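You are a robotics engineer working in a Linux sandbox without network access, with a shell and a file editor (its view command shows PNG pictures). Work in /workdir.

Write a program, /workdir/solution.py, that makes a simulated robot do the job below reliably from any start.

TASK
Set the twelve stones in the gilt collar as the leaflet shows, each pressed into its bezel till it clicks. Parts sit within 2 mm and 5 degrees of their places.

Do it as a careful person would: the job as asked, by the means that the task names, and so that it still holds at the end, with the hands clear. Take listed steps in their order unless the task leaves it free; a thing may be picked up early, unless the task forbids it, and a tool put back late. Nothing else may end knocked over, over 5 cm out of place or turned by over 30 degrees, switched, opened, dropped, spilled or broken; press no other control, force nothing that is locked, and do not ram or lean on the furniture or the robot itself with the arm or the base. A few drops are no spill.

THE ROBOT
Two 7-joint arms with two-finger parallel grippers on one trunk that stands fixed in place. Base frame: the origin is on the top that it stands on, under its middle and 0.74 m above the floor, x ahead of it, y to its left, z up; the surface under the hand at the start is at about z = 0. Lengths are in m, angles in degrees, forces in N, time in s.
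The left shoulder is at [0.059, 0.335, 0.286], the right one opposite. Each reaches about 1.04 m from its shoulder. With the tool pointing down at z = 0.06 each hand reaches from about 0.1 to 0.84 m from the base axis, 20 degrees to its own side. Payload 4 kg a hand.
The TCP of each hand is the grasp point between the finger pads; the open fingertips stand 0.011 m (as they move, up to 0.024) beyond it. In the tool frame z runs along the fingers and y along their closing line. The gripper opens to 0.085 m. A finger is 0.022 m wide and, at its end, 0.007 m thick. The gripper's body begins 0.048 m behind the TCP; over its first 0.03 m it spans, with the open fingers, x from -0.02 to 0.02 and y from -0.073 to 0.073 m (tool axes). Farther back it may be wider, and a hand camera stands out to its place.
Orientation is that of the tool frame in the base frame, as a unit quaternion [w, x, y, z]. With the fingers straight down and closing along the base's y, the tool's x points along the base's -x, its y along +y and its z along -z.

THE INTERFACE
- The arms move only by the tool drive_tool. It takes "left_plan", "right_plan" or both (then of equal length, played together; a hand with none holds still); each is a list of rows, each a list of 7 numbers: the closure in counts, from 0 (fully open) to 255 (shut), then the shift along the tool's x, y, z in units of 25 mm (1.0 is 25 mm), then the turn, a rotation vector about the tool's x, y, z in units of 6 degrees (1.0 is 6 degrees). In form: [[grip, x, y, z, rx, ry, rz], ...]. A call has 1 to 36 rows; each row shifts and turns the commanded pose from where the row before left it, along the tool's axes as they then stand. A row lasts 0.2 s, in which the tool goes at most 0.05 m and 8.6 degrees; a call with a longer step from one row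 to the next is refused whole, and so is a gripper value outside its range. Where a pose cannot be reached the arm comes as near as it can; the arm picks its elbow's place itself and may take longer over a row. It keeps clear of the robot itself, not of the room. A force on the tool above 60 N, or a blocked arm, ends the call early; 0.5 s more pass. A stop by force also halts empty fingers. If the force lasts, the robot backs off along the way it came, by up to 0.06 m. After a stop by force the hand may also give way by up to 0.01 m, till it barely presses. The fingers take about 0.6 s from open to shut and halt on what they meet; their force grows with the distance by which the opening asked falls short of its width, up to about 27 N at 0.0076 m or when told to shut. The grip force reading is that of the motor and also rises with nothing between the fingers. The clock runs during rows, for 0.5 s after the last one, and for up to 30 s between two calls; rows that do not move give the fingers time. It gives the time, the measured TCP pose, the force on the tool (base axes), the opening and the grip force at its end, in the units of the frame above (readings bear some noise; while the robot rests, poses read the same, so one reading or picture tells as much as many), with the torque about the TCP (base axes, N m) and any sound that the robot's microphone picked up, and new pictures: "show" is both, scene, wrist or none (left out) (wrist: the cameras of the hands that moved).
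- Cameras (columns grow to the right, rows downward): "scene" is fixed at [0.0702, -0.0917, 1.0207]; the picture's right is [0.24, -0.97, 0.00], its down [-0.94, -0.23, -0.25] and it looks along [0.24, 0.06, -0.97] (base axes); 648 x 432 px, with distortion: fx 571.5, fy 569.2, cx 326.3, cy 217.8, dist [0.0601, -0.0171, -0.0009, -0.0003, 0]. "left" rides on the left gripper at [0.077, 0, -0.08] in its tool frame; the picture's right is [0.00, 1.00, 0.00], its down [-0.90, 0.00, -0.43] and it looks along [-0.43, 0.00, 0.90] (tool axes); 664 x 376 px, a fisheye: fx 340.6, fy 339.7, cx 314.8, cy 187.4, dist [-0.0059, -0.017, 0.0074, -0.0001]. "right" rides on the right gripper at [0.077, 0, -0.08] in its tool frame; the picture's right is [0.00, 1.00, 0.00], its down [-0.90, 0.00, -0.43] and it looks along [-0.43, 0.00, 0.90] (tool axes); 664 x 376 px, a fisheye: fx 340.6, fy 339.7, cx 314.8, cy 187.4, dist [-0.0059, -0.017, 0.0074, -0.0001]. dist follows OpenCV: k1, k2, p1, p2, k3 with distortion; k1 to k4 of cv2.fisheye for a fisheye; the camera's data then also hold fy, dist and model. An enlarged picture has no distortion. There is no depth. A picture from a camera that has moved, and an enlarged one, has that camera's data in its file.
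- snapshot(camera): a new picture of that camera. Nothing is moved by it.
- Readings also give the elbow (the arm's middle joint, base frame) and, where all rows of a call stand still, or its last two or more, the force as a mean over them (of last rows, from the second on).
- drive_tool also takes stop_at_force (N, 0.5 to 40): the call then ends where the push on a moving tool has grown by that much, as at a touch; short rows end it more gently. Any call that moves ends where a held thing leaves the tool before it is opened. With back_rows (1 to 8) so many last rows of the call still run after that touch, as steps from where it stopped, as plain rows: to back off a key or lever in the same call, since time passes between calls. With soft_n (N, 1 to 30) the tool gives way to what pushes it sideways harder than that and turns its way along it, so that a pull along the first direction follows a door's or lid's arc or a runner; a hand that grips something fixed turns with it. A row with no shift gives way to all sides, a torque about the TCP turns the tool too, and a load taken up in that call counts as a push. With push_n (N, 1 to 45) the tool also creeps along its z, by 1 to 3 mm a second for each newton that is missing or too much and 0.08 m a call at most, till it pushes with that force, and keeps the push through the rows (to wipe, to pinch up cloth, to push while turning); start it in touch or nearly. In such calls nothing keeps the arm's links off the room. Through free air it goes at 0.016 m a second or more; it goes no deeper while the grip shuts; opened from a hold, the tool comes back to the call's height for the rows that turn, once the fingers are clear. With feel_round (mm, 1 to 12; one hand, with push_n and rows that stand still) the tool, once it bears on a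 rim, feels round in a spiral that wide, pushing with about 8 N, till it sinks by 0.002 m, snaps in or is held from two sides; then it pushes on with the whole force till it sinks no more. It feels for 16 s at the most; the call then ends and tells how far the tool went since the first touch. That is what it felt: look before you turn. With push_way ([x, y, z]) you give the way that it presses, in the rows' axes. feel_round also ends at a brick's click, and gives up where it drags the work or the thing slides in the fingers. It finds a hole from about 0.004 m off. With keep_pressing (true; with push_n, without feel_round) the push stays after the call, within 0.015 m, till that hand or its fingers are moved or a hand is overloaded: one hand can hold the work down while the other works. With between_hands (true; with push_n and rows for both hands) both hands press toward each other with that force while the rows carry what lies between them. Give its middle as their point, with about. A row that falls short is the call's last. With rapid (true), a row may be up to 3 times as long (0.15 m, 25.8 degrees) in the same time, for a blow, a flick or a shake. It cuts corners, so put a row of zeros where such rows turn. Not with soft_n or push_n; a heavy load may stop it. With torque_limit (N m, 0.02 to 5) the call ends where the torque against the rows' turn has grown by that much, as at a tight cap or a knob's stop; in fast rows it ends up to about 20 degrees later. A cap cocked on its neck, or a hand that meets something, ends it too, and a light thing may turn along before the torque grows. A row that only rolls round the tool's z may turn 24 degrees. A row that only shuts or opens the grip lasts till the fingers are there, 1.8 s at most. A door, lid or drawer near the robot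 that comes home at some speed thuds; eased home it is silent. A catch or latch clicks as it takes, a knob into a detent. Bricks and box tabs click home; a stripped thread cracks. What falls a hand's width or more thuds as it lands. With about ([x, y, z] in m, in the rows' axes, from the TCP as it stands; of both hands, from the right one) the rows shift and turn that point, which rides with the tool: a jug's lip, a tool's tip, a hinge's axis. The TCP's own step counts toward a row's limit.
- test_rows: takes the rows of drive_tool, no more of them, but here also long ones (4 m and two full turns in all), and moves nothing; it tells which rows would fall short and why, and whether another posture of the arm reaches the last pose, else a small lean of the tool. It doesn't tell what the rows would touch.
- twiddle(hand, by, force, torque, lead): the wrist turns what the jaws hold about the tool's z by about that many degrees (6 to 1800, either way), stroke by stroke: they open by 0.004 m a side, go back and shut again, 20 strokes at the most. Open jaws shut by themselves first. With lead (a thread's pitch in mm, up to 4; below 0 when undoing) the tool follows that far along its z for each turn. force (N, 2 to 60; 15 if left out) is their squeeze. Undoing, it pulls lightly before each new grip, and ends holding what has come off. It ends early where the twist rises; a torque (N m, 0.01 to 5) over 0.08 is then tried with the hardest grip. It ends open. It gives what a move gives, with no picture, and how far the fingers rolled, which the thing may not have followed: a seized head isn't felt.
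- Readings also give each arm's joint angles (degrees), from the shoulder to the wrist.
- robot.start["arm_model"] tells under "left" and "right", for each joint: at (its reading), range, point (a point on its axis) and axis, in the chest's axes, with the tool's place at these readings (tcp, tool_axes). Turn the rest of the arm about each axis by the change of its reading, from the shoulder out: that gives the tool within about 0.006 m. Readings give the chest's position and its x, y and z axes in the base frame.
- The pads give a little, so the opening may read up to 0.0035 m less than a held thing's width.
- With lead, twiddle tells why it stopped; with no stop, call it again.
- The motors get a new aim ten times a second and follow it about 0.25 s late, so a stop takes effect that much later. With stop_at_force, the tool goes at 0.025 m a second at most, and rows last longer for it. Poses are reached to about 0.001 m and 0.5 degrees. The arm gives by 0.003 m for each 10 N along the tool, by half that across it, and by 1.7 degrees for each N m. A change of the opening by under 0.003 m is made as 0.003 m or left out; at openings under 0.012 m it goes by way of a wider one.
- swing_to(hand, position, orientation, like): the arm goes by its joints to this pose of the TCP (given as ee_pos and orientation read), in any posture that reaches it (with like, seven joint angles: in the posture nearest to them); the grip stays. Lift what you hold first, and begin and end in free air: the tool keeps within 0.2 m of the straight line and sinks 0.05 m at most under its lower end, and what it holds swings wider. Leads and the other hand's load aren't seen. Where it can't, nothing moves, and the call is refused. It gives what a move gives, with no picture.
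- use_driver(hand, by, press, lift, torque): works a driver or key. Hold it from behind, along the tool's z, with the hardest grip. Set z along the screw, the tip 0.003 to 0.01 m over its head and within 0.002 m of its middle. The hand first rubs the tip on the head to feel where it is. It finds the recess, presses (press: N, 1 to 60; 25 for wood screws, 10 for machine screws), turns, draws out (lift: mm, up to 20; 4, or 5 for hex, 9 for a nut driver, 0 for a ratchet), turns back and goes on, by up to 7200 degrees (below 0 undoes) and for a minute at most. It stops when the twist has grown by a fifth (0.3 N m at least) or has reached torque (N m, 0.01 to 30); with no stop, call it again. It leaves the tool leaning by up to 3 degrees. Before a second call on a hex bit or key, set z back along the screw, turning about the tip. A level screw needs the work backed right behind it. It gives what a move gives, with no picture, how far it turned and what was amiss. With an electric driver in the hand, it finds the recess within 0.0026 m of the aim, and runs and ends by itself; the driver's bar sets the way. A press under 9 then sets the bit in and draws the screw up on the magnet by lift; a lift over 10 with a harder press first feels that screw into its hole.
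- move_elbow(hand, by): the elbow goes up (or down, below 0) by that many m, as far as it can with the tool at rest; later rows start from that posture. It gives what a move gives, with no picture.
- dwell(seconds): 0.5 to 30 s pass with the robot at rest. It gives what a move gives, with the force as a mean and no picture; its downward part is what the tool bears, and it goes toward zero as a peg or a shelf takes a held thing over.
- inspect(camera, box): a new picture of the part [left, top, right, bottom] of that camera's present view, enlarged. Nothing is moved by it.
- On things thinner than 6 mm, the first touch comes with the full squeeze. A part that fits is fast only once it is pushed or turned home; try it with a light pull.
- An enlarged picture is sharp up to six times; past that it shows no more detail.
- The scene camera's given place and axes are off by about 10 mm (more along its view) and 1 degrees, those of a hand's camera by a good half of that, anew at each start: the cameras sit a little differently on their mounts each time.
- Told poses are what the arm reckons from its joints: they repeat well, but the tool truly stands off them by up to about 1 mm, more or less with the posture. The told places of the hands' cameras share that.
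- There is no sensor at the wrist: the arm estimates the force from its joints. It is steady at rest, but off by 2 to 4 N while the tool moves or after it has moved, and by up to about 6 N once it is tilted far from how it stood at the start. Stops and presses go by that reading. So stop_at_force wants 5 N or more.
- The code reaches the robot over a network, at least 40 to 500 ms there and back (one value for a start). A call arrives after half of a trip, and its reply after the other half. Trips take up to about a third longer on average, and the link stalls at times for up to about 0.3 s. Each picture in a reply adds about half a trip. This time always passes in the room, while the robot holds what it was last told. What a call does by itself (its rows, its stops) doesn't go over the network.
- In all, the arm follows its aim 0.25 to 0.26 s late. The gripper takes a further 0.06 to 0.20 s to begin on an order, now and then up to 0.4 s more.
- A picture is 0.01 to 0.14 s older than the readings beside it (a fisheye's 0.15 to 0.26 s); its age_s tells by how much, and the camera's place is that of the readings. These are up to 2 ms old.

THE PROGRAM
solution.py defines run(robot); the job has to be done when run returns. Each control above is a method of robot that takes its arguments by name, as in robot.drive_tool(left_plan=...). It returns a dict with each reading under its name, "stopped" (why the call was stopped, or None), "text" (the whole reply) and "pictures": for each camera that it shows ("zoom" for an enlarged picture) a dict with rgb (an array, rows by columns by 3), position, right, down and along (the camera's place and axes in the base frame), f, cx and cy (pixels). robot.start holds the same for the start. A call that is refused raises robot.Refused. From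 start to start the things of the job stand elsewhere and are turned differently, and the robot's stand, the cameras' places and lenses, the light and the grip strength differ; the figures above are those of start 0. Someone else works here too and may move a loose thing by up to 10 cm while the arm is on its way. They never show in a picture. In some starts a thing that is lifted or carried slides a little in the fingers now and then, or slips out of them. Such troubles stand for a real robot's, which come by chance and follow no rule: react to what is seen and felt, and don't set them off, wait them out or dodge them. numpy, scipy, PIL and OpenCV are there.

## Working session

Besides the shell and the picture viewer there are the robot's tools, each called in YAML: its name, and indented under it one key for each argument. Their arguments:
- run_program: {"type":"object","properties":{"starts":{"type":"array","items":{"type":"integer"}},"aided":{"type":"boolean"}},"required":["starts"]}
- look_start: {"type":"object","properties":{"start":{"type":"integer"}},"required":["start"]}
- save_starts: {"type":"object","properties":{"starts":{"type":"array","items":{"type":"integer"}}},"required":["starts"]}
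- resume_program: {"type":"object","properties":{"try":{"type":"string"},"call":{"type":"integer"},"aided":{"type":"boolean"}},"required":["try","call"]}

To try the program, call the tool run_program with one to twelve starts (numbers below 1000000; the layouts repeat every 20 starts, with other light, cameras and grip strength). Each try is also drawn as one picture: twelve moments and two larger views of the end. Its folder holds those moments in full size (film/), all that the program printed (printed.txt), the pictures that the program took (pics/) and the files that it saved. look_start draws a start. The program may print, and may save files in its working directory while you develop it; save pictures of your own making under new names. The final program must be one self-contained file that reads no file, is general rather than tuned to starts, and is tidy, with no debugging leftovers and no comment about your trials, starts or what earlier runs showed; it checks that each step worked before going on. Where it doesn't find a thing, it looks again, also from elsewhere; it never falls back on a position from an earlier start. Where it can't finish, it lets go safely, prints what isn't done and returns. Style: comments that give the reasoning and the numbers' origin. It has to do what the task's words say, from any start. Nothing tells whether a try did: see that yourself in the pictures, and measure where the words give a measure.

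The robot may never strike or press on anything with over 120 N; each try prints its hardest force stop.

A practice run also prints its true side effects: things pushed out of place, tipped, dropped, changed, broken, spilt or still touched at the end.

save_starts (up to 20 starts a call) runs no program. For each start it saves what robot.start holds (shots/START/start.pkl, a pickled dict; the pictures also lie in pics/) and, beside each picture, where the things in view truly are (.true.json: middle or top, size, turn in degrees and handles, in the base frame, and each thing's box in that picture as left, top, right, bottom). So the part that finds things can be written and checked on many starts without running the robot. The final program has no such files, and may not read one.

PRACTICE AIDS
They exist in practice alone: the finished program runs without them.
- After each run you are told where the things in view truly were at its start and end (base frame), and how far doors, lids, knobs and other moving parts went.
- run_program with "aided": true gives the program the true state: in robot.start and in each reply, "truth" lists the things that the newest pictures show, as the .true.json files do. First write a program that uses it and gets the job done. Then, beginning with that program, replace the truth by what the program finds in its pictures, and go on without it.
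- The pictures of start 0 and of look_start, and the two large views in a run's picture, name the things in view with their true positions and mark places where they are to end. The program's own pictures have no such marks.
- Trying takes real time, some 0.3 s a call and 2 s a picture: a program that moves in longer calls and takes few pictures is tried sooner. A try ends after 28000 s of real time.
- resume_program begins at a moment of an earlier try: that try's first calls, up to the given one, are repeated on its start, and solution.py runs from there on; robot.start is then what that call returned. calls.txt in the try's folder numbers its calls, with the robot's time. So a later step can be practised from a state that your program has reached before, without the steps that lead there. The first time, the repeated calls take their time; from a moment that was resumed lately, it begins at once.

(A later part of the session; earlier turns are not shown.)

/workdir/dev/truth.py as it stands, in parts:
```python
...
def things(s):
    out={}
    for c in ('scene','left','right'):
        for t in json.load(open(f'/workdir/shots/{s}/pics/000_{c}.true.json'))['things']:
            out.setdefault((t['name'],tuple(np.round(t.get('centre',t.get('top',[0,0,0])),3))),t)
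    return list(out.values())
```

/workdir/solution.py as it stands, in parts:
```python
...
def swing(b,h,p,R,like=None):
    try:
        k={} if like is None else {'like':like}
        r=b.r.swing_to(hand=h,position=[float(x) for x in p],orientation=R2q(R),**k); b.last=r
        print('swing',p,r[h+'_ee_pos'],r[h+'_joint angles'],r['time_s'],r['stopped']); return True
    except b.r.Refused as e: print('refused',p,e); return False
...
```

```bash
mkdir -p /workdir/src && cd /workdir/src && cat > p1_head.py <<'E'
"""Set the twelve stones in the gilt collar, in the order of the leaflet.

The program finds the jig, calibrates each hand's camera on it, finds the leaflet (an obstacle)
and the stones, and then takes one stone after the other: look, grip, carry low, look at stone
and bezel in one picture, lower to a touch, press till the click is heard.

A pose is [x, y, z, yaw, pitch] of the TCP (m, degrees). At yaw and pitch 0 the fingers point
down and the camera is on the robot's side; pitch leans the hand about its closing line.
The jig's frame has its origin under the collar's middle, u toward the leaflet, v to the left.
"""
from collections import namedtuple

import cv2
import numpy as np
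from scipy.ndimage import gaussian_filter, map_coordinates
from scipy.optimize import least_squares
from scipy.spatial.transform import Rotation

MM = 0.001
UP = np.array([0.0, 0.0, 1.0])

# Sizes of the parts, measured in calibrated close-ups and by touch. A stone is a cylinder with a
# dome; hue is that of its colour on the usual wheel of 360 degrees.
Kind = namedtuple('Kind', 'name radius height hue')
TEAL = Kind('teal', 15.0 * MM, 18.0 * MM, 178)
RED = Kind('red', 12.5 * MM, 17.0 * MM, 356)
BLUE = Kind('blue', 10.5 * MM, 16.0 * MM, 226)
GREEN = Kind('green', 9.0 * MM, 15.0 * MM, 128)
WHITE = Kind('white', 7.5 * MM, 14.3 * MM, None)
KINDS = (TEAL, RED, BLUE, GREEN, WHITE)
STONE_WALL = 10.5 * MM

# The bezels in the order of the leaflet's steps, with their places (u, v in mm) on the collar.
Bezel = namedtuple('Bezel', 'kind u v')
BEZELS = [Bezel(kind, u * MM, v * MM) for kind, u, v in (
    (TEAL, -55.0, 0.0), (RED, -47.5, -35.3), (RED, -47.5, 35.3),
    (BLUE, -28.9, -60.65), (BLUE, -28.9, 60.65), (GREEN, -4.9, -75.3), (GREEN, -4.9, 75.3),
    (WHITE, -61.75, -73.1), (WHITE, -84.2, -39.9), (WHITE, -92.9, 0.0), (WHITE, -84.2, 39.9),
    (WHITE, -61.75, 73.1))]
FLOOR, RIM = 18.6 * MM, 21.9 * MM         # heights of a bezel's floor and rim over the table
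MOUTH, THROAT = 1.2 * MM, 0.27 * MM       # its radius at rim and floor, less the stone's
BOARD = np.array([125.0, 133.5, 15.5]) * MM   # the jig's board: half sizes, and its top
FELT = np.array([107.9, 106.5]) * MM          # half sizes of the dark felt on it
DISC_U, DISC_RADIUS, JIG_TOP = 32 * MM, 64 * MM, 24 * MM   # the wooden neck; stops are as high

# The leaflet leans back by 30 degrees. Its printed stones: kind, mm to the left, mm up.
LEAFLET_HALF_WIDTH, LEAFLET_HEIGHT, LEAFLET_LEAN = 0.21, 0.265, 30.0
LEAFLET_MARKS = ((TEAL, 16, 226), (RED, -85, 226), (BLUE, -185, 226), (TEAL, 51, 176),
                 (GREEN, 117, 110), (TEAL, 156, 35), (TEAL, 54, 35), (TEAL, -48, 46),
                 (TEAL, -152, 36), (RED, -33, 50), (RED, -63, 47), (RED, -136, 39),
                 (RED, -167, 39), (RED, 171, 39), (RED, 140, 35))

# The hand, from the robot's description.
FULL_OPENING = 0.0852
CAMERA = np.array([0.077, 0.0, -0.08])
CAMERA_ALONG = np.array([-0.43, 0.0, 0.903])

# The fingertips stay this far over a stone's foot: they then hold 5 mm of its wall, and still
# clear the rim by 2 mm when the stone is home.
TIP_HEIGHT = 5.5 * MM
# A carried stone's foot passes 9 mm over the tallest set stone, and has not far to fall.
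CARRY_HEIGHT = 46 * MM


class Trouble(Exception):
    """A step did not work; the message says what was seen."""


class Frame:
    """A place and a turn (degrees) on the table."""

    def __init__(self, x, y, yaw):
        self.values = np.array([x, y, yaw])
        self.origin, self.yaw = np.array([x, y, 0.0]), yaw
        self.axes = Rotation.from_euler('z', yaw, degrees=True).as_matrix()

    def to_base(self, points):
        return np.asarray(points) @ self.axes.T + self.origin

    def from_base(self, points):
        return (np.asarray(points) - self.origin) @ self.axes


def norm(vectors):
    return np.linalg.norm(vectors, axis=-1)


def unit(vectors):
    return vectors / np.maximum(norm(vectors), 1e-12)[..., None]


def wrap(degrees):
    return (degrees + 180.0) % 360.0 - 180.0


def ramp(values, low, high):
    return np.clip((values - low) / (high - low), 0.0, 1.0)


def grid(*axes):
    """All combinations of the given values, one in each row."""
    return np.stack(np.meshgrid(*axes, indexing='ij'), -1).reshape(-1, len(axes)).astype(float)


def circle(count):
    angle = np.linspace(0, 2 * np.pi, count, endpoint=False)
    return np.stack([np.cos(angle), np.sin(angle), 0 * angle], -1)


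def tool_axes(poses):
    """The tool's axes, as columns, for a pose or an array of poses."""
    yaw, pitch = np.radians(poses[..., 3]), np.radians(poses[..., 4])
    y = np.stack([-np.sin(yaw), np.cos(yaw), 0 * yaw], -1)
    z = -np.stack([np.cos(yaw) * np.sin(pitch), np.sin(yaw) * np.sin(pitch), np.cos(pitch)], -1)
    return np.stack([np.cross(y, z), y, z], -1)


def poses_for(places, turns, point):
    """Poses with these turns [yaw, pitch] that bring a point of the tool frame to the places."""
    poses = np.column_stack([np.zeros((len(turns), 3)), turns])
    poses[:, :3] = places - (tool_axes(poses) @ np.asarray(point)[..., None])[..., 0]
    return poses


def raised(poses, by):
    return poses + np.multiply.outer(by, [0, 0, 1, 0, 0])


def tip_reach(opening):
    """How far the fingertips stand beyond the TCP: they swing on links 57 mm long."""
    return np.sqrt(0.0571 ** 2 - (opening / 2 - 0.005) ** 2) - 0.0328


E
cat > p2_view.py <<'E'
# ------------------------------------------------------------------------------------ seeing

class View:
    """A picture and its camera. mount corrects the told place and axes, in the camera's axes."""

    def __init__(self, picture, mount=np.zeros(6)):
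        self.picture = picture
        self.rgb = picture['rgb']
        told = np.array([picture['right'], picture['down'], picture['along']]).T
        self.origin = np.array(picture['position']) + told @ mount[:3]
        self.axes = told @ Rotation.from_rotvec(mount[3:]).as_matrix()

    def project(self, points):
        picture = self.picture
        x, y, z = np.moveaxis((points - self.origin) @ self.axes, -1, 0)
        if picture.get('model') == 'fisheye':
            aside = np.hypot(x, y) + 1e-12
            angle = np.minimum(np.arctan2(aside, z), 1.5)
            scale = angle * np.polyval([*picture['dist'][::-1], 1], angle ** 2) / aside
            x, y = x * scale, y * scale
        else:
            x, y = (np.clip(w / np.maximum(z, 1e-6), -3, 3) for w in (x, y))
            if 'dist' in picture:
                k1, k2, p1, p2, k3 = picture['dist']
                r2 = np.minimum(x * x + y * y, 1.0)
                scale = np.polyval([k3, k2, k1, 1], r2)
                x, y = (x * scale + 2 * p1 * x * y + p2 * (r2 + 2 * x * x),
                        y * scale + 2 * p2 * x * y + p1 * (r2 + 2 * y * y))
        return np.stack([picture['f'] * x + picture['cx'],
                         picture.get('fy', picture['f']) * y + picture['cy']], -1)

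    def shows(self, points, border=2):
        pixels = self.project(points)
        size = np.array(self.rgb.shape[1::-1])
        return ((pixels >= border) & (pixels < size - 1 - border)).all(-1)

    def pixels_per_mm(self, point):
        return self.picture['f'] * MM / norm(point - self.origin)


def sample(image, pixels):
    """The image's values at a 2-D array of pixel positions; 0 outside the image."""
    pixels = pixels.astype(np.float32)
    return cv2.remap(image, pixels[..., 0], pixels[..., 1], cv2.INTER_LINEAR)


def table_map(frame, half, step, height):
    """Points of a level square round the frame's origin, as rows along u by columns along v."""
    along = np.arange(-round(half / step), round(half / step) + 1) * step
    return frame.to_base(grid(along, along, [height])).reshape(len(along), len(along), 3)


def balanced(rgb):
    """Colours with the cast taken out: table, mat and paper, the least colourful, are grey."""
    image = rgb.astype(np.float32) + 4
    some = image[::4, ::4].reshape(-1, 3)
    tint = some / some.mean(1, keepdims=True)
    grey = (np.ptp(tint, axis=1) < 0.3) & (some.mean(1) > 60)
    return image / np.median(tint[grey], axis=0) if grey.mean() > 0.03 else image


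def colour_maps(rgb):
    """For each coloured kind of stone, how much each pixel has its colour (0 to 1)."""
    hue, saturation, value = cv2.split(cv2.cvtColor(balanced(rgb), cv2.COLOR_RGB2HSV))
    vivid = ramp(saturation, 0.22, 0.42) * ramp(value * saturation, 8, 20)
    return {kind: (vivid * ramp(abs(wrap(hue - kind.hue)), *((20, 12) if kind is RED else (28, 18)))
                   ).astype(np.float32) for kind in KINDS if kind is not WHITE}


def find_jig(view, guess, reach, turns):
    """Match a plan of the jig, warm wood and dark felt, within reach of the guess and at these
    turns from it. Returns the jig's frame and a score: 2 is a perfect match, 0 is none."""
    step, half = 2.5 * MM, 0.2
    points = table_map(guess, reach + half, step, BOARD[2])
    image = balanced(view.rgb)
    wood = ramp((image[..., 0] - image[..., 2]) / (image[..., 0] + image[..., 2]), 0.1, 0.22)
    light = image.mean(-1)
    dark = ramp(light / np.percentile(light, 70), 0.62, 0.42) * (1 - wood)
    maps = [sample(m.astype(np.float32), view.project(points)) for m in (wood, dark)]
    best = (guess, -1.0)
    for turn in turns:
        u, v, _ = np.moveaxis(table_map(Frame(0, 0, -turn), half, step, 0), -1, 0)
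        on_board = np.maximum(abs(u) - BOARD[0], abs(v) - BOARD[1])
        around = (on_board > 0.004) & (on_board < 0.025)
        inner = (abs(u) < FELT[0]) & (abs(v) < FELT[1])
        disc = np.hypot(u - DISC_U, v) < DISC_RADIUS + 0.004
        plate = (np.hypot((u + 0.02) / 0.086, v / 0.104) < 1) & (u < 0.022)
        felt, timber = inner & ~disc & ~plate, ((on_board < 0) & ~inner) | disc
        score = 0
        for seen, plus, minus in zip(maps, (timber, felt), (felt | around, timber | plate)):
            weights = (plus / plus.sum() - minus / minus.sum()).astype(np.float32)
            score = score + cv2.matchTemplate(seen, weights, cv2.TM_CCORR)
        row, column = np.unravel_index(score.argmax(), score.shape)
        if score[row, column] > best[1]:
            x, y, _ = points[row + len(u) // 2, column + len(u) // 2]
            best = (Frame(x, y, wrap(guess.yaw + turn)), float(score[row, column]))
    return best


def felt_outline():
    """Points on the felt's edge where stops and collar leave it bare, and the way out of it."""
    points, outward = [], []
    for side in (1, -1):
        for v in np.r_[-100:-39:5, 40:101:5] * MM:
            points.append([side * FELT[0], v, BOARD[2]])
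            outward.append([side, 0, 0])
        for u in np.r_[-100:-64:5, 35:101:5] * MM:
            points.append([u, side * FELT[1], BOARD[2]])
            outward.append([0, side, 0])
    return np.array(points), np.array(outward, float)


def edge_normals(view, points, brighter):
    """Pixels of points on level edges, and the unit vectors across them to the brighter side."""
    pixels = view.project(points)
    along = unit(view.project(points + np.cross(UP, brighter) * MM) - pixels)
    across = view.project(points + brighter * MM) - pixels
    return pixels, unit(across - along * (across * along).sum(-1, keepdims=True))


def find_edges(view, points, brighter, reach):
    """Look across each edge point for the steepest rise in brightness within reach. Returns
    which points have one, its pixel, and the way across."""
    light = gaussian_filter(np.log(view.rgb[..., :2].mean(-1) + 20), 0.9)
    pixels, across = edge_normals(view, points, brighter)
    span = reach / MM * view.pixels_per_mm(points.mean(0)) + 1
    offsets = np.arange(-span, span, 0.2)
    line = pixels[:, None] + across[:, None] * offsets[:, None]
    profile = map_coordinates(light, [line[..., 1], line[..., 0]], order=1, cval=np.nan)
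    rise = np.nan_to_num(profile[:, 6:] - profile[:, :-6], nan=-1)
    at = rise.argmax(1)
    found = (rise.max(1) > 0.05) & (rise.min(1) > -1) & (at > 0) & (at < rise.shape[1] - 1)
    return found, (pixels + across * offsets[at + 3, None])[found], across[found]


def measure_felt(picture, mount, guess):
    """The felt's edge in one picture, as find_edges gives it. The camera's place may still be a
    centimetre off, so the outline is free to shift and tilt till it lies on the edges."""
    view = View(picture, mount)
    jig, score = find_jig(view, guess, 0.05, np.arange(-6, 6.1, 1.5))
    if score < 0.9:
        return None
    outline, outward = felt_outline()

    def placed(move):
        return jig.to_base(Rotation.from_rotvec(move[3:]).apply(outline) + move[:3])

    def misfit(move):
        off = ((view.project(placed(move)[found]) - pixels) * across).sum(1)
        return np.r_[off, move[:3] / 0.02, move[3:] / 0.03]

    move = np.zeros(6)
    for reach in (7 * MM, 3 * MM, 1.2 * MM):
        found, pixels, across = find_edges(view, placed(move), outward @ jig.axes.T, reach)
        move = least_squares(misfit, move, loss='soft_l1', f_scale=0.5, x_scale=0.01).x
    return (found, pixels, across) if found.mean() > 0.45 else None


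def fit_mount(sights, jig):
    """The camera's mount and the jig's frame that explain the felt's edges in all the sights
    (picture, edges), and the typical misfit in pixels."""
    outline, _ = felt_outline()

    def misfit(values):
        points = Frame(*values[6:]).to_base(outline)
        off = [((View(picture, values[:6]).project(points[found]) - pixels) * across).sum(1)
               for picture, (found, pixels, across) in sights]
        # The mount is known to about 6 mm and 0.6 degrees; this holds what the sights leave free.
        return np.concatenate(off + [values[:3] / 0.003, values[3:6] / 0.005])

    fit = least_squares(misfit, np.r_[np.zeros(6), jig.values], loss='soft_l1',
                        x_scale=[0.01] * 8 + [1.0])
    return fit.x[:6], Frame(*fit.x[6:]), float(np.median(abs(fit.fun)))


def find_leaflet(view, jig):
    """Try the places behind the jig for the one where the leaflet's printed stones fall on their
    colours. Returns the frame of the middle of its foot, and the share of marks that agree."""
    blur = 2.5 * view.pixels_per_mm(jig.to_base([0.2, 0, 0.05]))
    maps = {kind: gaussian_filter(m, blur) for kind, m in colour_maps(view.rgb).items()}
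    best = (None, -1.0)
    places = jig.to_base(grid(np.arange(0.12, 0.24, 0.0015), np.arange(-0.16, 0.16, 0.002), [0]))
    lean = np.tan(np.radians(LEAFLET_LEAN))
    for yaw in jig.yaw + np.arange(-10, 10.1, 0.5):
        score = 0
        for kind, left, up in LEAFLET_MARKS:
            mark = Frame(0, 0, yaw).to_base(np.array([up * lean, left, up]) * MM)
            score = score + sample(maps[kind], view.project(places + mark)[None])[0]
        if score.max() / len(LEAFLET_MARKS) > best[1]:
            best = (Frame(*places[score.argmax(), :2], yaw), score.max() / len(LEAFLET_MARKS))
    return best


E
cd /workdir; cat > dev/build.py <<'E'
import sys,glob
src=''.join(open(f).read() for f in sorted(glob.glob('/workdir/src/p*.py')))
open('/workdir/dev/sol.py','w').write(src)
if len(sys.argv)>1:
    open('/workdir/solution.py','w').write(src+''.join('\n\n'+open('/workdir/dev/'+h).read() for h in sys.argv[1:] if h!='final'))
E
python3 dev/build.py; cat > tmp/t1.py <<'E'
import sys; sys.path.insert(0,'/workdir/dev')
from sol import *; from truth import things
import pickle,time
np.set_printoptions(precision=3,suppress=True,linewidth=160)
for s in range(20):
    d=pickle.load(open(f'/workdir/shots/{s}/start.pkl','rb')); T=things(s); c=[t for t in T if t['name']=='gilt collar'][0]; l=[t for t in T if t['name']=='leaflet'][0]
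    out=[]
    t0=time.time()
    for k in ('scene','left','right'):
        j,sc=find_jig(View(d['pictures'][k]),Frame(0.35,0,0),0.35,np.arange(-180,180,5))
        out.append('%s %.2f %s'%(k,sc,((j.values-[*c['centre'][:2],c['yaw']+90])*[1000,1000,1]).round()))
    print(s,*out,round(time.time()-t0,1))
E
python3 tmp/t1.py
```

```text
0 scene 1.43 [-6. -3.  0.] left 1.13 [-1.  8.  0.] right 1.10 [-1. -3.  0.] 0.9
1 scene 1.43 [ 5. -8.  0.] left 1.16 [2. 0. 0.] right 1.15 [-8.  5.  0.] 0.8
2 scene 0.67 [-6. -7.  0.] left 0.77 [-1. 13.  0.] right 1.53 [-3.  0.  0.] 0.9
3 scene 1.50 [4. 2. 0.] left 1.09 [2. 2. 0.] right 0.58 [4. 0. 0.] 0.9
4 scene 1.43 [12.  8.  0.] left 1.09 [7. 0. 0.] right 0.35 [-6.  8.  0.] 0.9
5 scene 1.14 [-28. -15.   0.] left 1.19 [-1. 12.  0.] right 1.33 [4. 3. 0.] 0.9
6 scene 1.50 [19. 10.  0.] left 1.30 [-8.  0.  0.] right 1.21 [2. 0. 0.] 0.9
7 scene 1.52 [-6.  3.  0.] left 1.32 [4. 8. 0.] right 1.26 [-3.  0.  0.] 0.9
8 scene 0.84 [-28. -20.   0.] left 1.58 [-6.  0.  0.] right 1.57 [-1. -5.  0.] 0.9
9 scene 0.70 [-3. 17.  0.] left 0.80 [ -6. -10.   0.] right 1.35 [-1.  0.  0.] 0.9
10 scene 1.49 [-21.   3.   0.] left 0.30 [339.  25. 130.] right 1.31 [4. 3. 0.] 0.8
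11 scene 1.45 [-11.  10.   0.] left 0.33 [332.  72.  35.] right 1.03 [7. 5. 0.] 0.9
12 scene 1.51 [  4. -12.   0.] left 1.03 [-1.  0.  0.] right 1.24 [  4. -12.   0.] 0.8
13 scene 1.27 [  7. -12.   0.] left 1.28 [ 9. -3.  0.] right 1.33 [ 9. -8.  0.] 0.8
14 scene 1.10 [-9.  2.  0.] left 0.52 [-4.  2.  0.] right 0.63 [ 1. -2.  0.] 0.8
15 scene 1.49 [-18. -10.   0.] left 1.06 [-1. -8.  0.] right 1.24 [2. 0. 0.] 0.8
16 scene 1.53 [-8. 15.  0.] left 1.29 [2. 8. 0.] right 1.20 [-6. -3.  0.] 0.8
17 scene 0.77 [-11. -10.   0.] left 0.80 [7. 5. 0.] right 0.94 [2. 0. 0.] 0.8
18 scene 1.44 [17.  3.  0.] left 1.20 [-6.  5.  0.] right 1.22 [2. 8. 0.] 0.8
19 scene 0.72 [  4. -52.   0.] left 1.25 [-3. -3.  0.] right 1.13 [ 4. -3.  0.] 0.9
```

```bash
cd /workdir/src && cat > p4_arm.py <<'E'
# ---------------------------------------------------------------------------------- planning

class Room:
    """What a hand and its arm must keep clear of: the table, boxes, upright posts and rods."""

    def __init__(self):
        self.boxes, self.posts, self.rods = [], [], []

    def add_box(self, origin, axes, low, high):
        low, high = np.array(low), np.array(high)
        self.boxes.append((origin + axes @ (low + high) / 2, axes, (high - low) / 2))

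    def add_post(self, foot, radius, top):
        self.posts.append((foot[0], foot[1], radius, top))

    def add_trunk(self):
        """The trunk's foot, neck, plate and pole, measured in pictures."""
        self.add_post((0, 0), 0.05, 0.048)
        self.add_post((0, 0), 0.04, 0.09)
        self.add_box(np.zeros(3), np.eye(3), (-0.14, -0.028, 0.088), (0.077, 0.028, 0.11))
        self.rods.append((np.array([-0.005, 0, 0.11]), np.array([-0.25, 0, 0.95]), 0.028))

    def add_jig(self, jig):
        self.add_box(jig.origin, jig.axes, -BOARD, BOARD)
        self.add_box(jig.origin, jig.axes, (-FELT[0], -FELT[1], 0), (0.024, FELT[1], RIM))
        self.add_post(jig.to_base([DISC_U, 0, 0]), DISC_RADIUS, JIG_TOP)
        for side in (1, -1):   # the four stops, 64 mm long and 13 mm wide
            u, v = np.sort(side * np.array([0.106, 0.12])), (-0.033, 0.033)
            self.add_box(jig.origin, jig.axes, (u[0], v[0], 0), (u[1], v[1], JIG_TOP))
            self.add_box(jig.origin, jig.axes, (v[0], u[0], 0), (v[1], u[1], JIG_TOP))

    def add_easel(self, foot, right, left):
        """A leaning face like the leaflet's, with all that is behind it."""
        axes = foot.axes @ Rotation.from_euler('y', LEAFLET_LEAN, degrees=True).as_matrix()
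        length = LEAFLET_HEIGHT / np.cos(np.radians(LEAFLET_LEAN))
        self.add_box(foot.origin, axes, (0, right, -0.1), (0.2, left, length))

    def distance(self, points):
        """From each point to the nearest thing; below 0 inside it."""
        x, y, z = np.moveaxis(points, -1, 0)
        nearest = z.copy()
        for middle, axes, half in self.boxes:
            out = abs((points - middle) @ axes) - half
            nearest = np.minimum(nearest, norm(np.maximum(out, 0)) + np.minimum(out.max(-1), 0))
        for post_x, post_y, radius, top in self.posts:
            aside, over = np.hypot(x - post_x, y - post_y) - radius, z - top
            outside = (aside > 0) & (over > 0)
            nearest = np.minimum(nearest, np.where(outside, np.hypot(aside, over),
                                                   np.maximum(aside, over)))
        for start, end, radius in self.rods:
            nearest = np.minimum(nearest, rod_distance(points, start, end) - radius)
        return nearest

    def hides(self, points, eye):
        """Whether something stands between the points and a camera."""
        share = np.linspace(0.04, 1, 60)[:, None, None]
        return (self.distance(points + (eye - points) * share) < 0).any(0)


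def rod_distance(points, start, end):
    way = end - start
    share = ((points - start) * way).sum(-1) / (way * way).sum(-1)
    return norm(points - start - np.clip(share, 0, 1)[..., None] * way)


def hand_body(opening, load=None):
    """The hand as balls [x, y, z, radius] in the tool frame, from the description and from
    pictures of one hand taken by the other. The radii hold a margin, 1 mm at the fingers."""
    half, tip = opening / 2 / MM, tip_reach(opening) / MM
    balls = [(0, 0, -z, 43) for z in (80, 110, 140, 170, 200, 230, 260)]
    balls += [(0, 0, -310, 62), (-42, 0, -102, 31), (82, 0, -100, 31), (55, 0, -105, 24)]
    for side in (1, -1):
        for back, thick in ((0, 7), (10, 7.5), (20, 12)):
            balls += [(x, side * (half + y), tip - back, 1)
                      for x in (-11, -4, 4, 11) for y in (0, thick)]
        balls += [(x, side * (half + 13), tip - back, 16) for x in (-7, 7) for back in (34, 50)]
        balls += [(0, side * (half / 2 + 32), -50, 25), (0, side * 48, -75, 26),
                  (55, side * 22, -155, 33)]
    balls = np.array(balls) * MM
    return balls if load is None else np.vstack([balls, load])


def hand_gap(poses, body, room):
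    """The clearance of the hand alone at each pose."""
    centres = poses[:, None, :3] + body[:, :3] @ tool_axes(poses).transpose(0, 2, 1)
    return (room.distance(centres) - body[:, 3]).min(1)


class Arm:
    """One arm's kinematics, for many postures at once. Joint angles are in radians."""
    LINK_RADIUS = 0.06
    LIMIT_MARGIN = np.radians(5)

    def __init__(self, start, name):
        model = start['arm_model'][name]
        chest, axes = np.array(start['chest position']), np.array(start['chest axes'])
        self.home = np.radians(model['at'])
        self.low, self.high = np.radians(model['range']).T
        self.points = np.array(model['point']) @ axes + chest
        self.axes = unit(np.array(model['axis']) @ axes)
        self.tcp = np.array(model['tcp']) @ axes + chest
        self.tool = Rotation.from_matrix((np.array(model['tool_axes']) @ axes).T).as_matrix()
        self.column = np.array([*self.points[0, :2], self.points[1, 2]])
        self.dice = np.random.default_rng(0)

    def forward(self, angles):
        """The TCP, the tool's axes, and each joint's point and axis."""
        turn, shift = np.tile(np.eye(3), (len(angles), 1, 1)), np.zeros((len(angles), 3))
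        points, axes = [], []
        for point, axis, angle in zip(self.points, self.axes, (angles - self.home).T):
            points.append(turn @ point + shift)
            axes.append(turn @ axis)
            turn = turn @ Rotation.from_rotvec(np.outer(angle, axis)).as_matrix()
            shift = points[-1] - turn @ point
        return turn @ self.tcp + shift, turn @ self.tool, np.stack(points, 1), np.stack(axes, 1)

    def approach(self, angles, poses, steps):
        """Steps of least joint motion toward the poses, which is how the robot follows rows.
        Returns the angles, and whether they are there and clear of the joints' ends."""
        for step in range(steps + 1):
            tcp, tool, points, axes = self.forward(angles)
            twist = Rotation.from_matrix(tool_axes(poses) @ tool.transpose(0, 2, 1)).as_rotvec()
            error = np.hstack([poses[:, :3] - tcp, twist])
            if step == steps:
                return angles, (norm(error) < 0.002) & (self.slack(angles) > self.LIMIT_MARGIN)
            effect = np.concatenate([np.cross(axes, tcp[:, None] - points), axes], -1)
            square = effect.transpose(0, 2, 1) @ effect + 1e-5 * np.eye(6)
            change = (effect @ np.linalg.solve(square, error[..., None]))[..., 0]
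            angles = angles + change / np.maximum(1, abs(change).max(1, keepdims=True) / 0.4)

    def slack(self, angles):
        return np.minimum(angles - self.low, self.high - angles).min(1)

    def postures(self, poses):
        """A posture for each pose, from a random one with the elbow up, and whether it is good."""
        spread = np.array([0.8, 0.5, 0.8, 0.3, 0.6, 0.4, 3.0])
        angles = self.home + spread * self.dice.normal(size=(len(poses), 7))
        angles, _ = self.approach(angles, poses, 25)
        return self.approach(np.radians(wrap(np.degrees(angles))), poses, 0)

    def gap(self, angles, body, room):
        """The clearance of hand and arm from the room, and of the hand from the upper arm."""
        tcp, tool, points, _ = self.forward(angles)
        centres = tcp[:, None] + body[:, :3] @ tool.transpose(0, 2, 1)
        shoulder, elbow, wrist = points[:, 1:2], points[:, 3:4], points[:, 5:6]
        share = np.linspace(0, 1, 7)[:, None]
        links = np.concatenate([shoulder + (elbow - shoulder) * share[3:],
                                elbow + (wrist - elbow) * share[1:-1]], 1)
        free = np.minimum(room.distance(centres), rod_distance(centres, shoulder, elbow) - 0.05)
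        return np.minimum((free - body[:, 3]).min(1), room.distance(links).min(1) - self.LINK_RADIUS)

    def trace(self, angles, routes, body, room):
        """Follow each route (a row of poses) from its posture. Returns the last postures and a
        cost: joint travel, nearness to the joints' ends, and infinity where it does not go."""
        angles, cost = angles.copy(), np.zeros(len(angles))
        slack = self.slack(angles)
        for start, end in zip(routes.transpose(1, 0, 2), routes.transpose(1, 0, 2)[1:]):
            way = end - start
            counts = np.ceil(np.maximum(norm(way[:, :3]) / 0.025, norm(way[:, 3:]) / 12))
            for step in range(1, int(counts.max()) + 1):
                live = np.flatnonzero(np.isfinite(cost) & (counts >= step))
                if len(live) == 0:
                    break
                poses = start[live] + way[live] * (step / counts[live, None])
                moved, good = self.approach(angles[live], poses, 2)
                good &= self.gap(moved, body, room) > 0
                cost[live] += np.where(good, 0.15 * abs(moved - angles[live]).max(1), np.inf)
                angles[live] = moved
                slack[live] = np.minimum(slack[live], self.slack(moved))
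        return angles, cost + 0.5 * ramp(slack, np.radians(25), 0) + self.awkwardness(angles)

    def awkwardness(self, angles):
        """A low elbow comes near the things on the table, and a twisted arm soon runs out of turn."""
        elbow = self.forward(angles)[2][:, 3]
        twist = abs(angles[:, [0, 2, 4]]).max(1)
        return ramp(elbow[:, 2] - self.column[2], 0.25, 0.0) + ramp(twist, 1.9, 3.0)

    def swing_is_clear(self, start, end, body, room):
        """A swing moves all joints evenly; it keeps 15 mm more than rows do once under way."""
        share = np.linspace(0, 1, 31)[1:]
        gaps = self.gap(start + np.outer(share, end - start), body, room)
        return (gaps > 0.015 * ramp(np.minimum(share, 1 - share), 0, 0.2)).all()


# ------------------------------------------------------------------------------------ moving

class Hand:
    """One hand of the robot: its rows, its camera, and getting it from place to place."""

    def __init__(self, robot, name):
        self.robot, self.name = robot, name
        self.arm = Arm(robot.start, name)
        self.reading = robot.start
        self.lens = robot.start['pictures'][name]
        self.mount = np.zeros(6)
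        self.jig = None             # where this hand's camera sees the jig, once calibrated
        self.opening = FULL_OPENING
        self.load = None            # the ball round a held stone
        self.squeeze = False
        self.aim = self.measured()  # rows go on from the commanded pose, which is not told
        self.aim_is_stale = False

    def read(self, name):
        return np.array(self.reading[f'{self.name}_{name}'])

    def measured(self):
        w, x, y, z = self.read('orientation')
        return self.read('ee_pos'), Rotation.from_quat([x, y, z, w])

    def pose(self):
        axes = self.aim[1].as_matrix()
        turn = np.arctan2([-axes[0, 1], axes[2, 0]], [axes[1, 1], -axes[2, 2]])
        return np.r_[self.aim[0], np.degrees(turn)]

    def angles(self):
        return np.radians(self.read('joint angles'))

    def body(self):
        return hand_body(self.opening, self.load)

    def closure(self):
        return 255 if self.squeeze else round(255 * (1 - self.opening / FULL_OPENING))

    def rows_to(self, poses, stride):
        """Rows through the poses, of at most stride and 8 degrees each, and the aim after each."""
        rows, aims, (place, turn) = [], [], self.aim
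        start = self.pose()
        for end in poses:
            count = int(np.ceil(max(norm(end[:3] - start[:3]) / stride,
                                    norm(end[3:] - start[3:]) / 7.5, 1e-3)))
            for pose in np.linspace(start, end, count + 1)[1:]:
                aims.append((pose[:3], Rotation.from_matrix(tool_axes(pose))))
                shift = turn.inv().apply(pose[:3] - place) / 0.025
                twist = (turn.inv() * aims[-1][1]).as_rotvec(degrees=True) / 6
                rows.append([self.closure(), *shift.tolist(), *twist.tolist()])
                place, turn = aims[-1]
            start = end
        return rows, aims

    def drive(self, rows, **options):
        self.reading = self.robot.drive_tool(**{f'{self.name}_plan': rows}, **options)
        return self.reading['stopped']

    def rest(self, count=1, **options):
        return self.drive([[self.closure(), 0, 0, 0, 0, 0, 0]] * count, **options)

    def follow(self, poses, stride, **options):
        """Drive through the poses, whose yaws go on from the present one. Returns why the robot
        stopped, or None."""
        rows, aims = self.rows_to(poses, stride)
        for first in range(0, len(rows), 36):
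            stopped = self.drive(rows[first:first + 36], **options)
            if stopped:
                self.aim, self.aim_is_stale = self.measured(), True
                return stopped
        self.aim = aims[-1]
        return None

    def move(self, pose, stride=0.02, **options):
        """Drive straight to a pose, by the shorter turn."""
        pose, yaw = np.array(pose), self.pose()[3]
        pose[3] = yaw + wrap(pose[3] - yaw)
        return self.follow([pose], stride, **options)

    def settle(self):
        """In free air, pull the supposed aim toward the measured pose. Friction scatters that by
        half a millimetre, so it is followed fully only when the aim is known to be off."""
        place, turn = self.measured()
        far = self.aim_is_stale or norm(place - self.aim[0]) > 1.5 * MM
        gain = 1.0 if far else 0.3
        twist = (self.aim[1].inv() * turn).as_rotvec()
        self.aim = (self.aim[0] + gain * (place - self.aim[0]),
                    self.aim[1] * Rotation.from_rotvec(gain * twist))
        self.aim_is_stale = False

    def rise(self, by):
        stopped = self.move(raised(self.pose(), by))
        self.settle()
        return stopped

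    def open_to(self, opening):
        self.opening, self.squeeze, self.load = opening, False, None
        self.rest()

    def shut(self):
        self.squeeze = True
        self.rest()
        self.opening = float(self.read('width'))

    def ways_by_rows(self, routes, hub):
        """Ways to each route's first pose: either way round in yaw; level or over a height;
        straight, or bent over the hub or to a side. Returns the ways, their routes' numbers and
        a cost for the detour. A load stays as low as it can."""
        here, ways, numbers, costs = self.pose(), [], [], []
        for number, goal in enumerate(routes[:, 0]):
            short = wrap(goal[3] - here[3])
            middle = (here[:2] + goal[:2]) / 2
            aside = 0.1 * unit(np.cross(UP, goal[:3] - here[:3]))[:2]
            bends = [(middle, 0, 0), (hub[:2], 0, 0.1)]
            if self.load is None:
                bends += [(middle, 0.2, 0.1), (hub[:2], 0.36, 0.2)]
            else:
                bends += [(middle + aside, 0, 0.15), (middle - aside, 0, 0.15), (hub[:2], 0.2, 3)]
            for turn in (short, short - np.copysign(360, short)):
                end = np.r_[goal[:3], here[3] + turn, goal[4]]
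                for place, height, cost in bends:
                    way = np.array([here, here, (here + end) / 2, end, end])
                    way[1:4, 2] = max(here[2], end[2], height)
                    way[2, :2] = place
                    ways.append(way)
                    numbers.append(number)
                    costs.append(cost)
        return np.array(ways), np.array(numbers), np.array(costs)

    def options_by_swing(self, routes, costs, room, body):
        """Postures from which the routes can be followed, as (cost, route's number, angles),
        cheapest first."""
        numbers = np.arange(360) % len(routes)
        angles, good = self.arm.postures(routes[numbers, 0])
        good &= self.arm.gap(angles, body, room) > 0
        if not good.any():
            return []
        numbers, angles = numbers[good], angles[good]
        total = costs[numbers] + self.arm.trace(angles, routes[numbers], body, room)[1]
        total += 0.15 * abs(angles - self.angles()).max(1)
        return [(total[k], numbers[k], angles[k]) for k in total.argsort() if np.isfinite(total[k])]

    def swing(self, pose, angles):
        x, y, z, w = Rotation.from_matrix(tool_axes(pose)).as_quat().tolist()
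        try:
            self.reading = self.robot.swing_to(hand=self.name, position=pose[:3].tolist(),
                                               orientation=[w, x, y, z],
                                               like=np.degrees(angles).tolist())
        except self.robot.Refused:
            return False
        self.aim, self.aim_is_stale = (pose[:3], Rotation.from_matrix(tool_axes(pose))), False
        return True

    def can_follow(self, poses):
        """Whether the robot, too, finds these poses in reach, tried in long rows."""
        rows, _ = self.rows_to(poses, 0.05)
        if len(rows) > 36:
            return True
        reply = self.robot.test_rows(**{f'{self.name}_plan': rows})
        return 'fall short' not in reply['text']

    def reach(self, routes, costs, room, hub):
        """Go to the first pose of a route that the arm can follow to its end, the cheapest that
        it finds. Rows are preferred; a swing changes the posture. Returns the route's number."""
        body, stride = self.body(), 0.04 if self.load is None else 0.02
        for lift in (0.0, 0.1, 0.12):
            if lift:   # a swing may be clear from higher up
                up = np.array([[self.pose(), raised(self.pose(), lift)]])
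                if np.isinf(self.arm.trace(self.angles()[None], up, body, room)[1][0]):
                    break
                self.arrive(self.follow(up[0, 1:], stride), up[0, 1])
            ways, numbers, detours = self.ways_by_rows(routes[:24], hub)
            onward = routes[numbers, 1:] - routes[numbers, :1] + ways[:, -1:]
            starts = np.tile(self.angles(), (len(ways), 1))
            total = costs[numbers] + detours + self.arm.trace(
                starts, np.concatenate([ways, onward], 1), body, room)[1]
            options = [(total[k], numbers[k], ways[k]) for k in total.argsort()[:4]
                       if np.isfinite(total[k])]
            swing_cost = 0.7 if self.load is None else 3.0
            if not options or options[0][0] > costs.min() + swing_cost + 0.4:
                options += [(cost + swing_cost, number, angles) for cost, number, angles
                            in self.options_by_swing(routes, costs, room, body)[:40]]
            for _, number, way in sorted(options, key=lambda option: option[0]):
                goal = routes[number, 0]
                if way.ndim == 2 and self.can_follow(way[1:]):
                    self.arrive(self.follow(straightened(way), stride), goal)
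                    return number
                if (way.ndim == 1 and self.arm.swing_is_clear(self.angles(), way, body, room)
                        and self.swing(goal, way)):
                    self.arrive(self.reading['stopped'], goal)
                    return number
        raise Trouble(f'the {self.name} arm finds no clear way to {routes[0, 0, :3].round(3)}')

    def arrive(self, stopped, goal):
        self.settle()
        if stopped or norm(self.read('ee_pos') - goal[:3]) > 0.006:
            raise Trouble(f'the {self.name} hand stopped on its way: {stopped or "it fell short"}')

    def look(self, box=None):
        """A picture from the hand's camera: the whole, or the box enlarged."""
        if box is None:
            return View(self.robot.snapshot(camera=self.name)['pictures'][self.name], self.mount)
        reply = self.robot.inspect(camera=self.name, box=[int(edge) for edge in box])
        return View(reply['pictures']['zoom'], self.mount)

    def look_round(self, point, half):
        """An enlarged picture of what lies within about half (m) of a point."""
        place, turn = self.measured()
        down = np.cross(CAMERA_ALONG, [0, 1, 0])
        now = dict(self.lens, position=place + turn.apply(CAMERA), right=turn.apply([0, 1, 0]),
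                   down=turn.apply(down), along=turn.apply(CAMERA_ALONG))
        view = View(now, self.mount)
        size = np.array(view.rgb.shape[1::-1])
        pixels = min(half / MM * view.pixels_per_mm(point), size[1] / 2)
        middle = np.clip(view.project(point), pixels, size - pixels)
        return self.look([*(middle - pixels), *(middle + pixels)])

    def in_own_way(self, points, eye):
        """Whether the fingers stand between the points and this hand's camera."""
        place, turn = self.measured()
        eye, points = turn.inv().apply(eye - place), turn.inv().apply(points - place)
        x, y, z = np.moveaxis(eye + unit(points - eye) * np.linspace(0.05, 0.16, 45)[:, None, None], -1, 0)
        outside = abs(y) - self.opening / 2
        return ((abs(x) < 0.02) & (z < tip_reach(self.opening) + 0.002)
                & (outside > -0.002) & (outside < 0.03)).any(0)


def straightened(way):
    """The poses of a way after its first, without those that repeat the one before."""
    keep = [end for start, end in zip(way, way[1:]) if abs(end - start).max() > 1e-4]
    return keep or [way[-1]]


E
```

```text
(no output)
```

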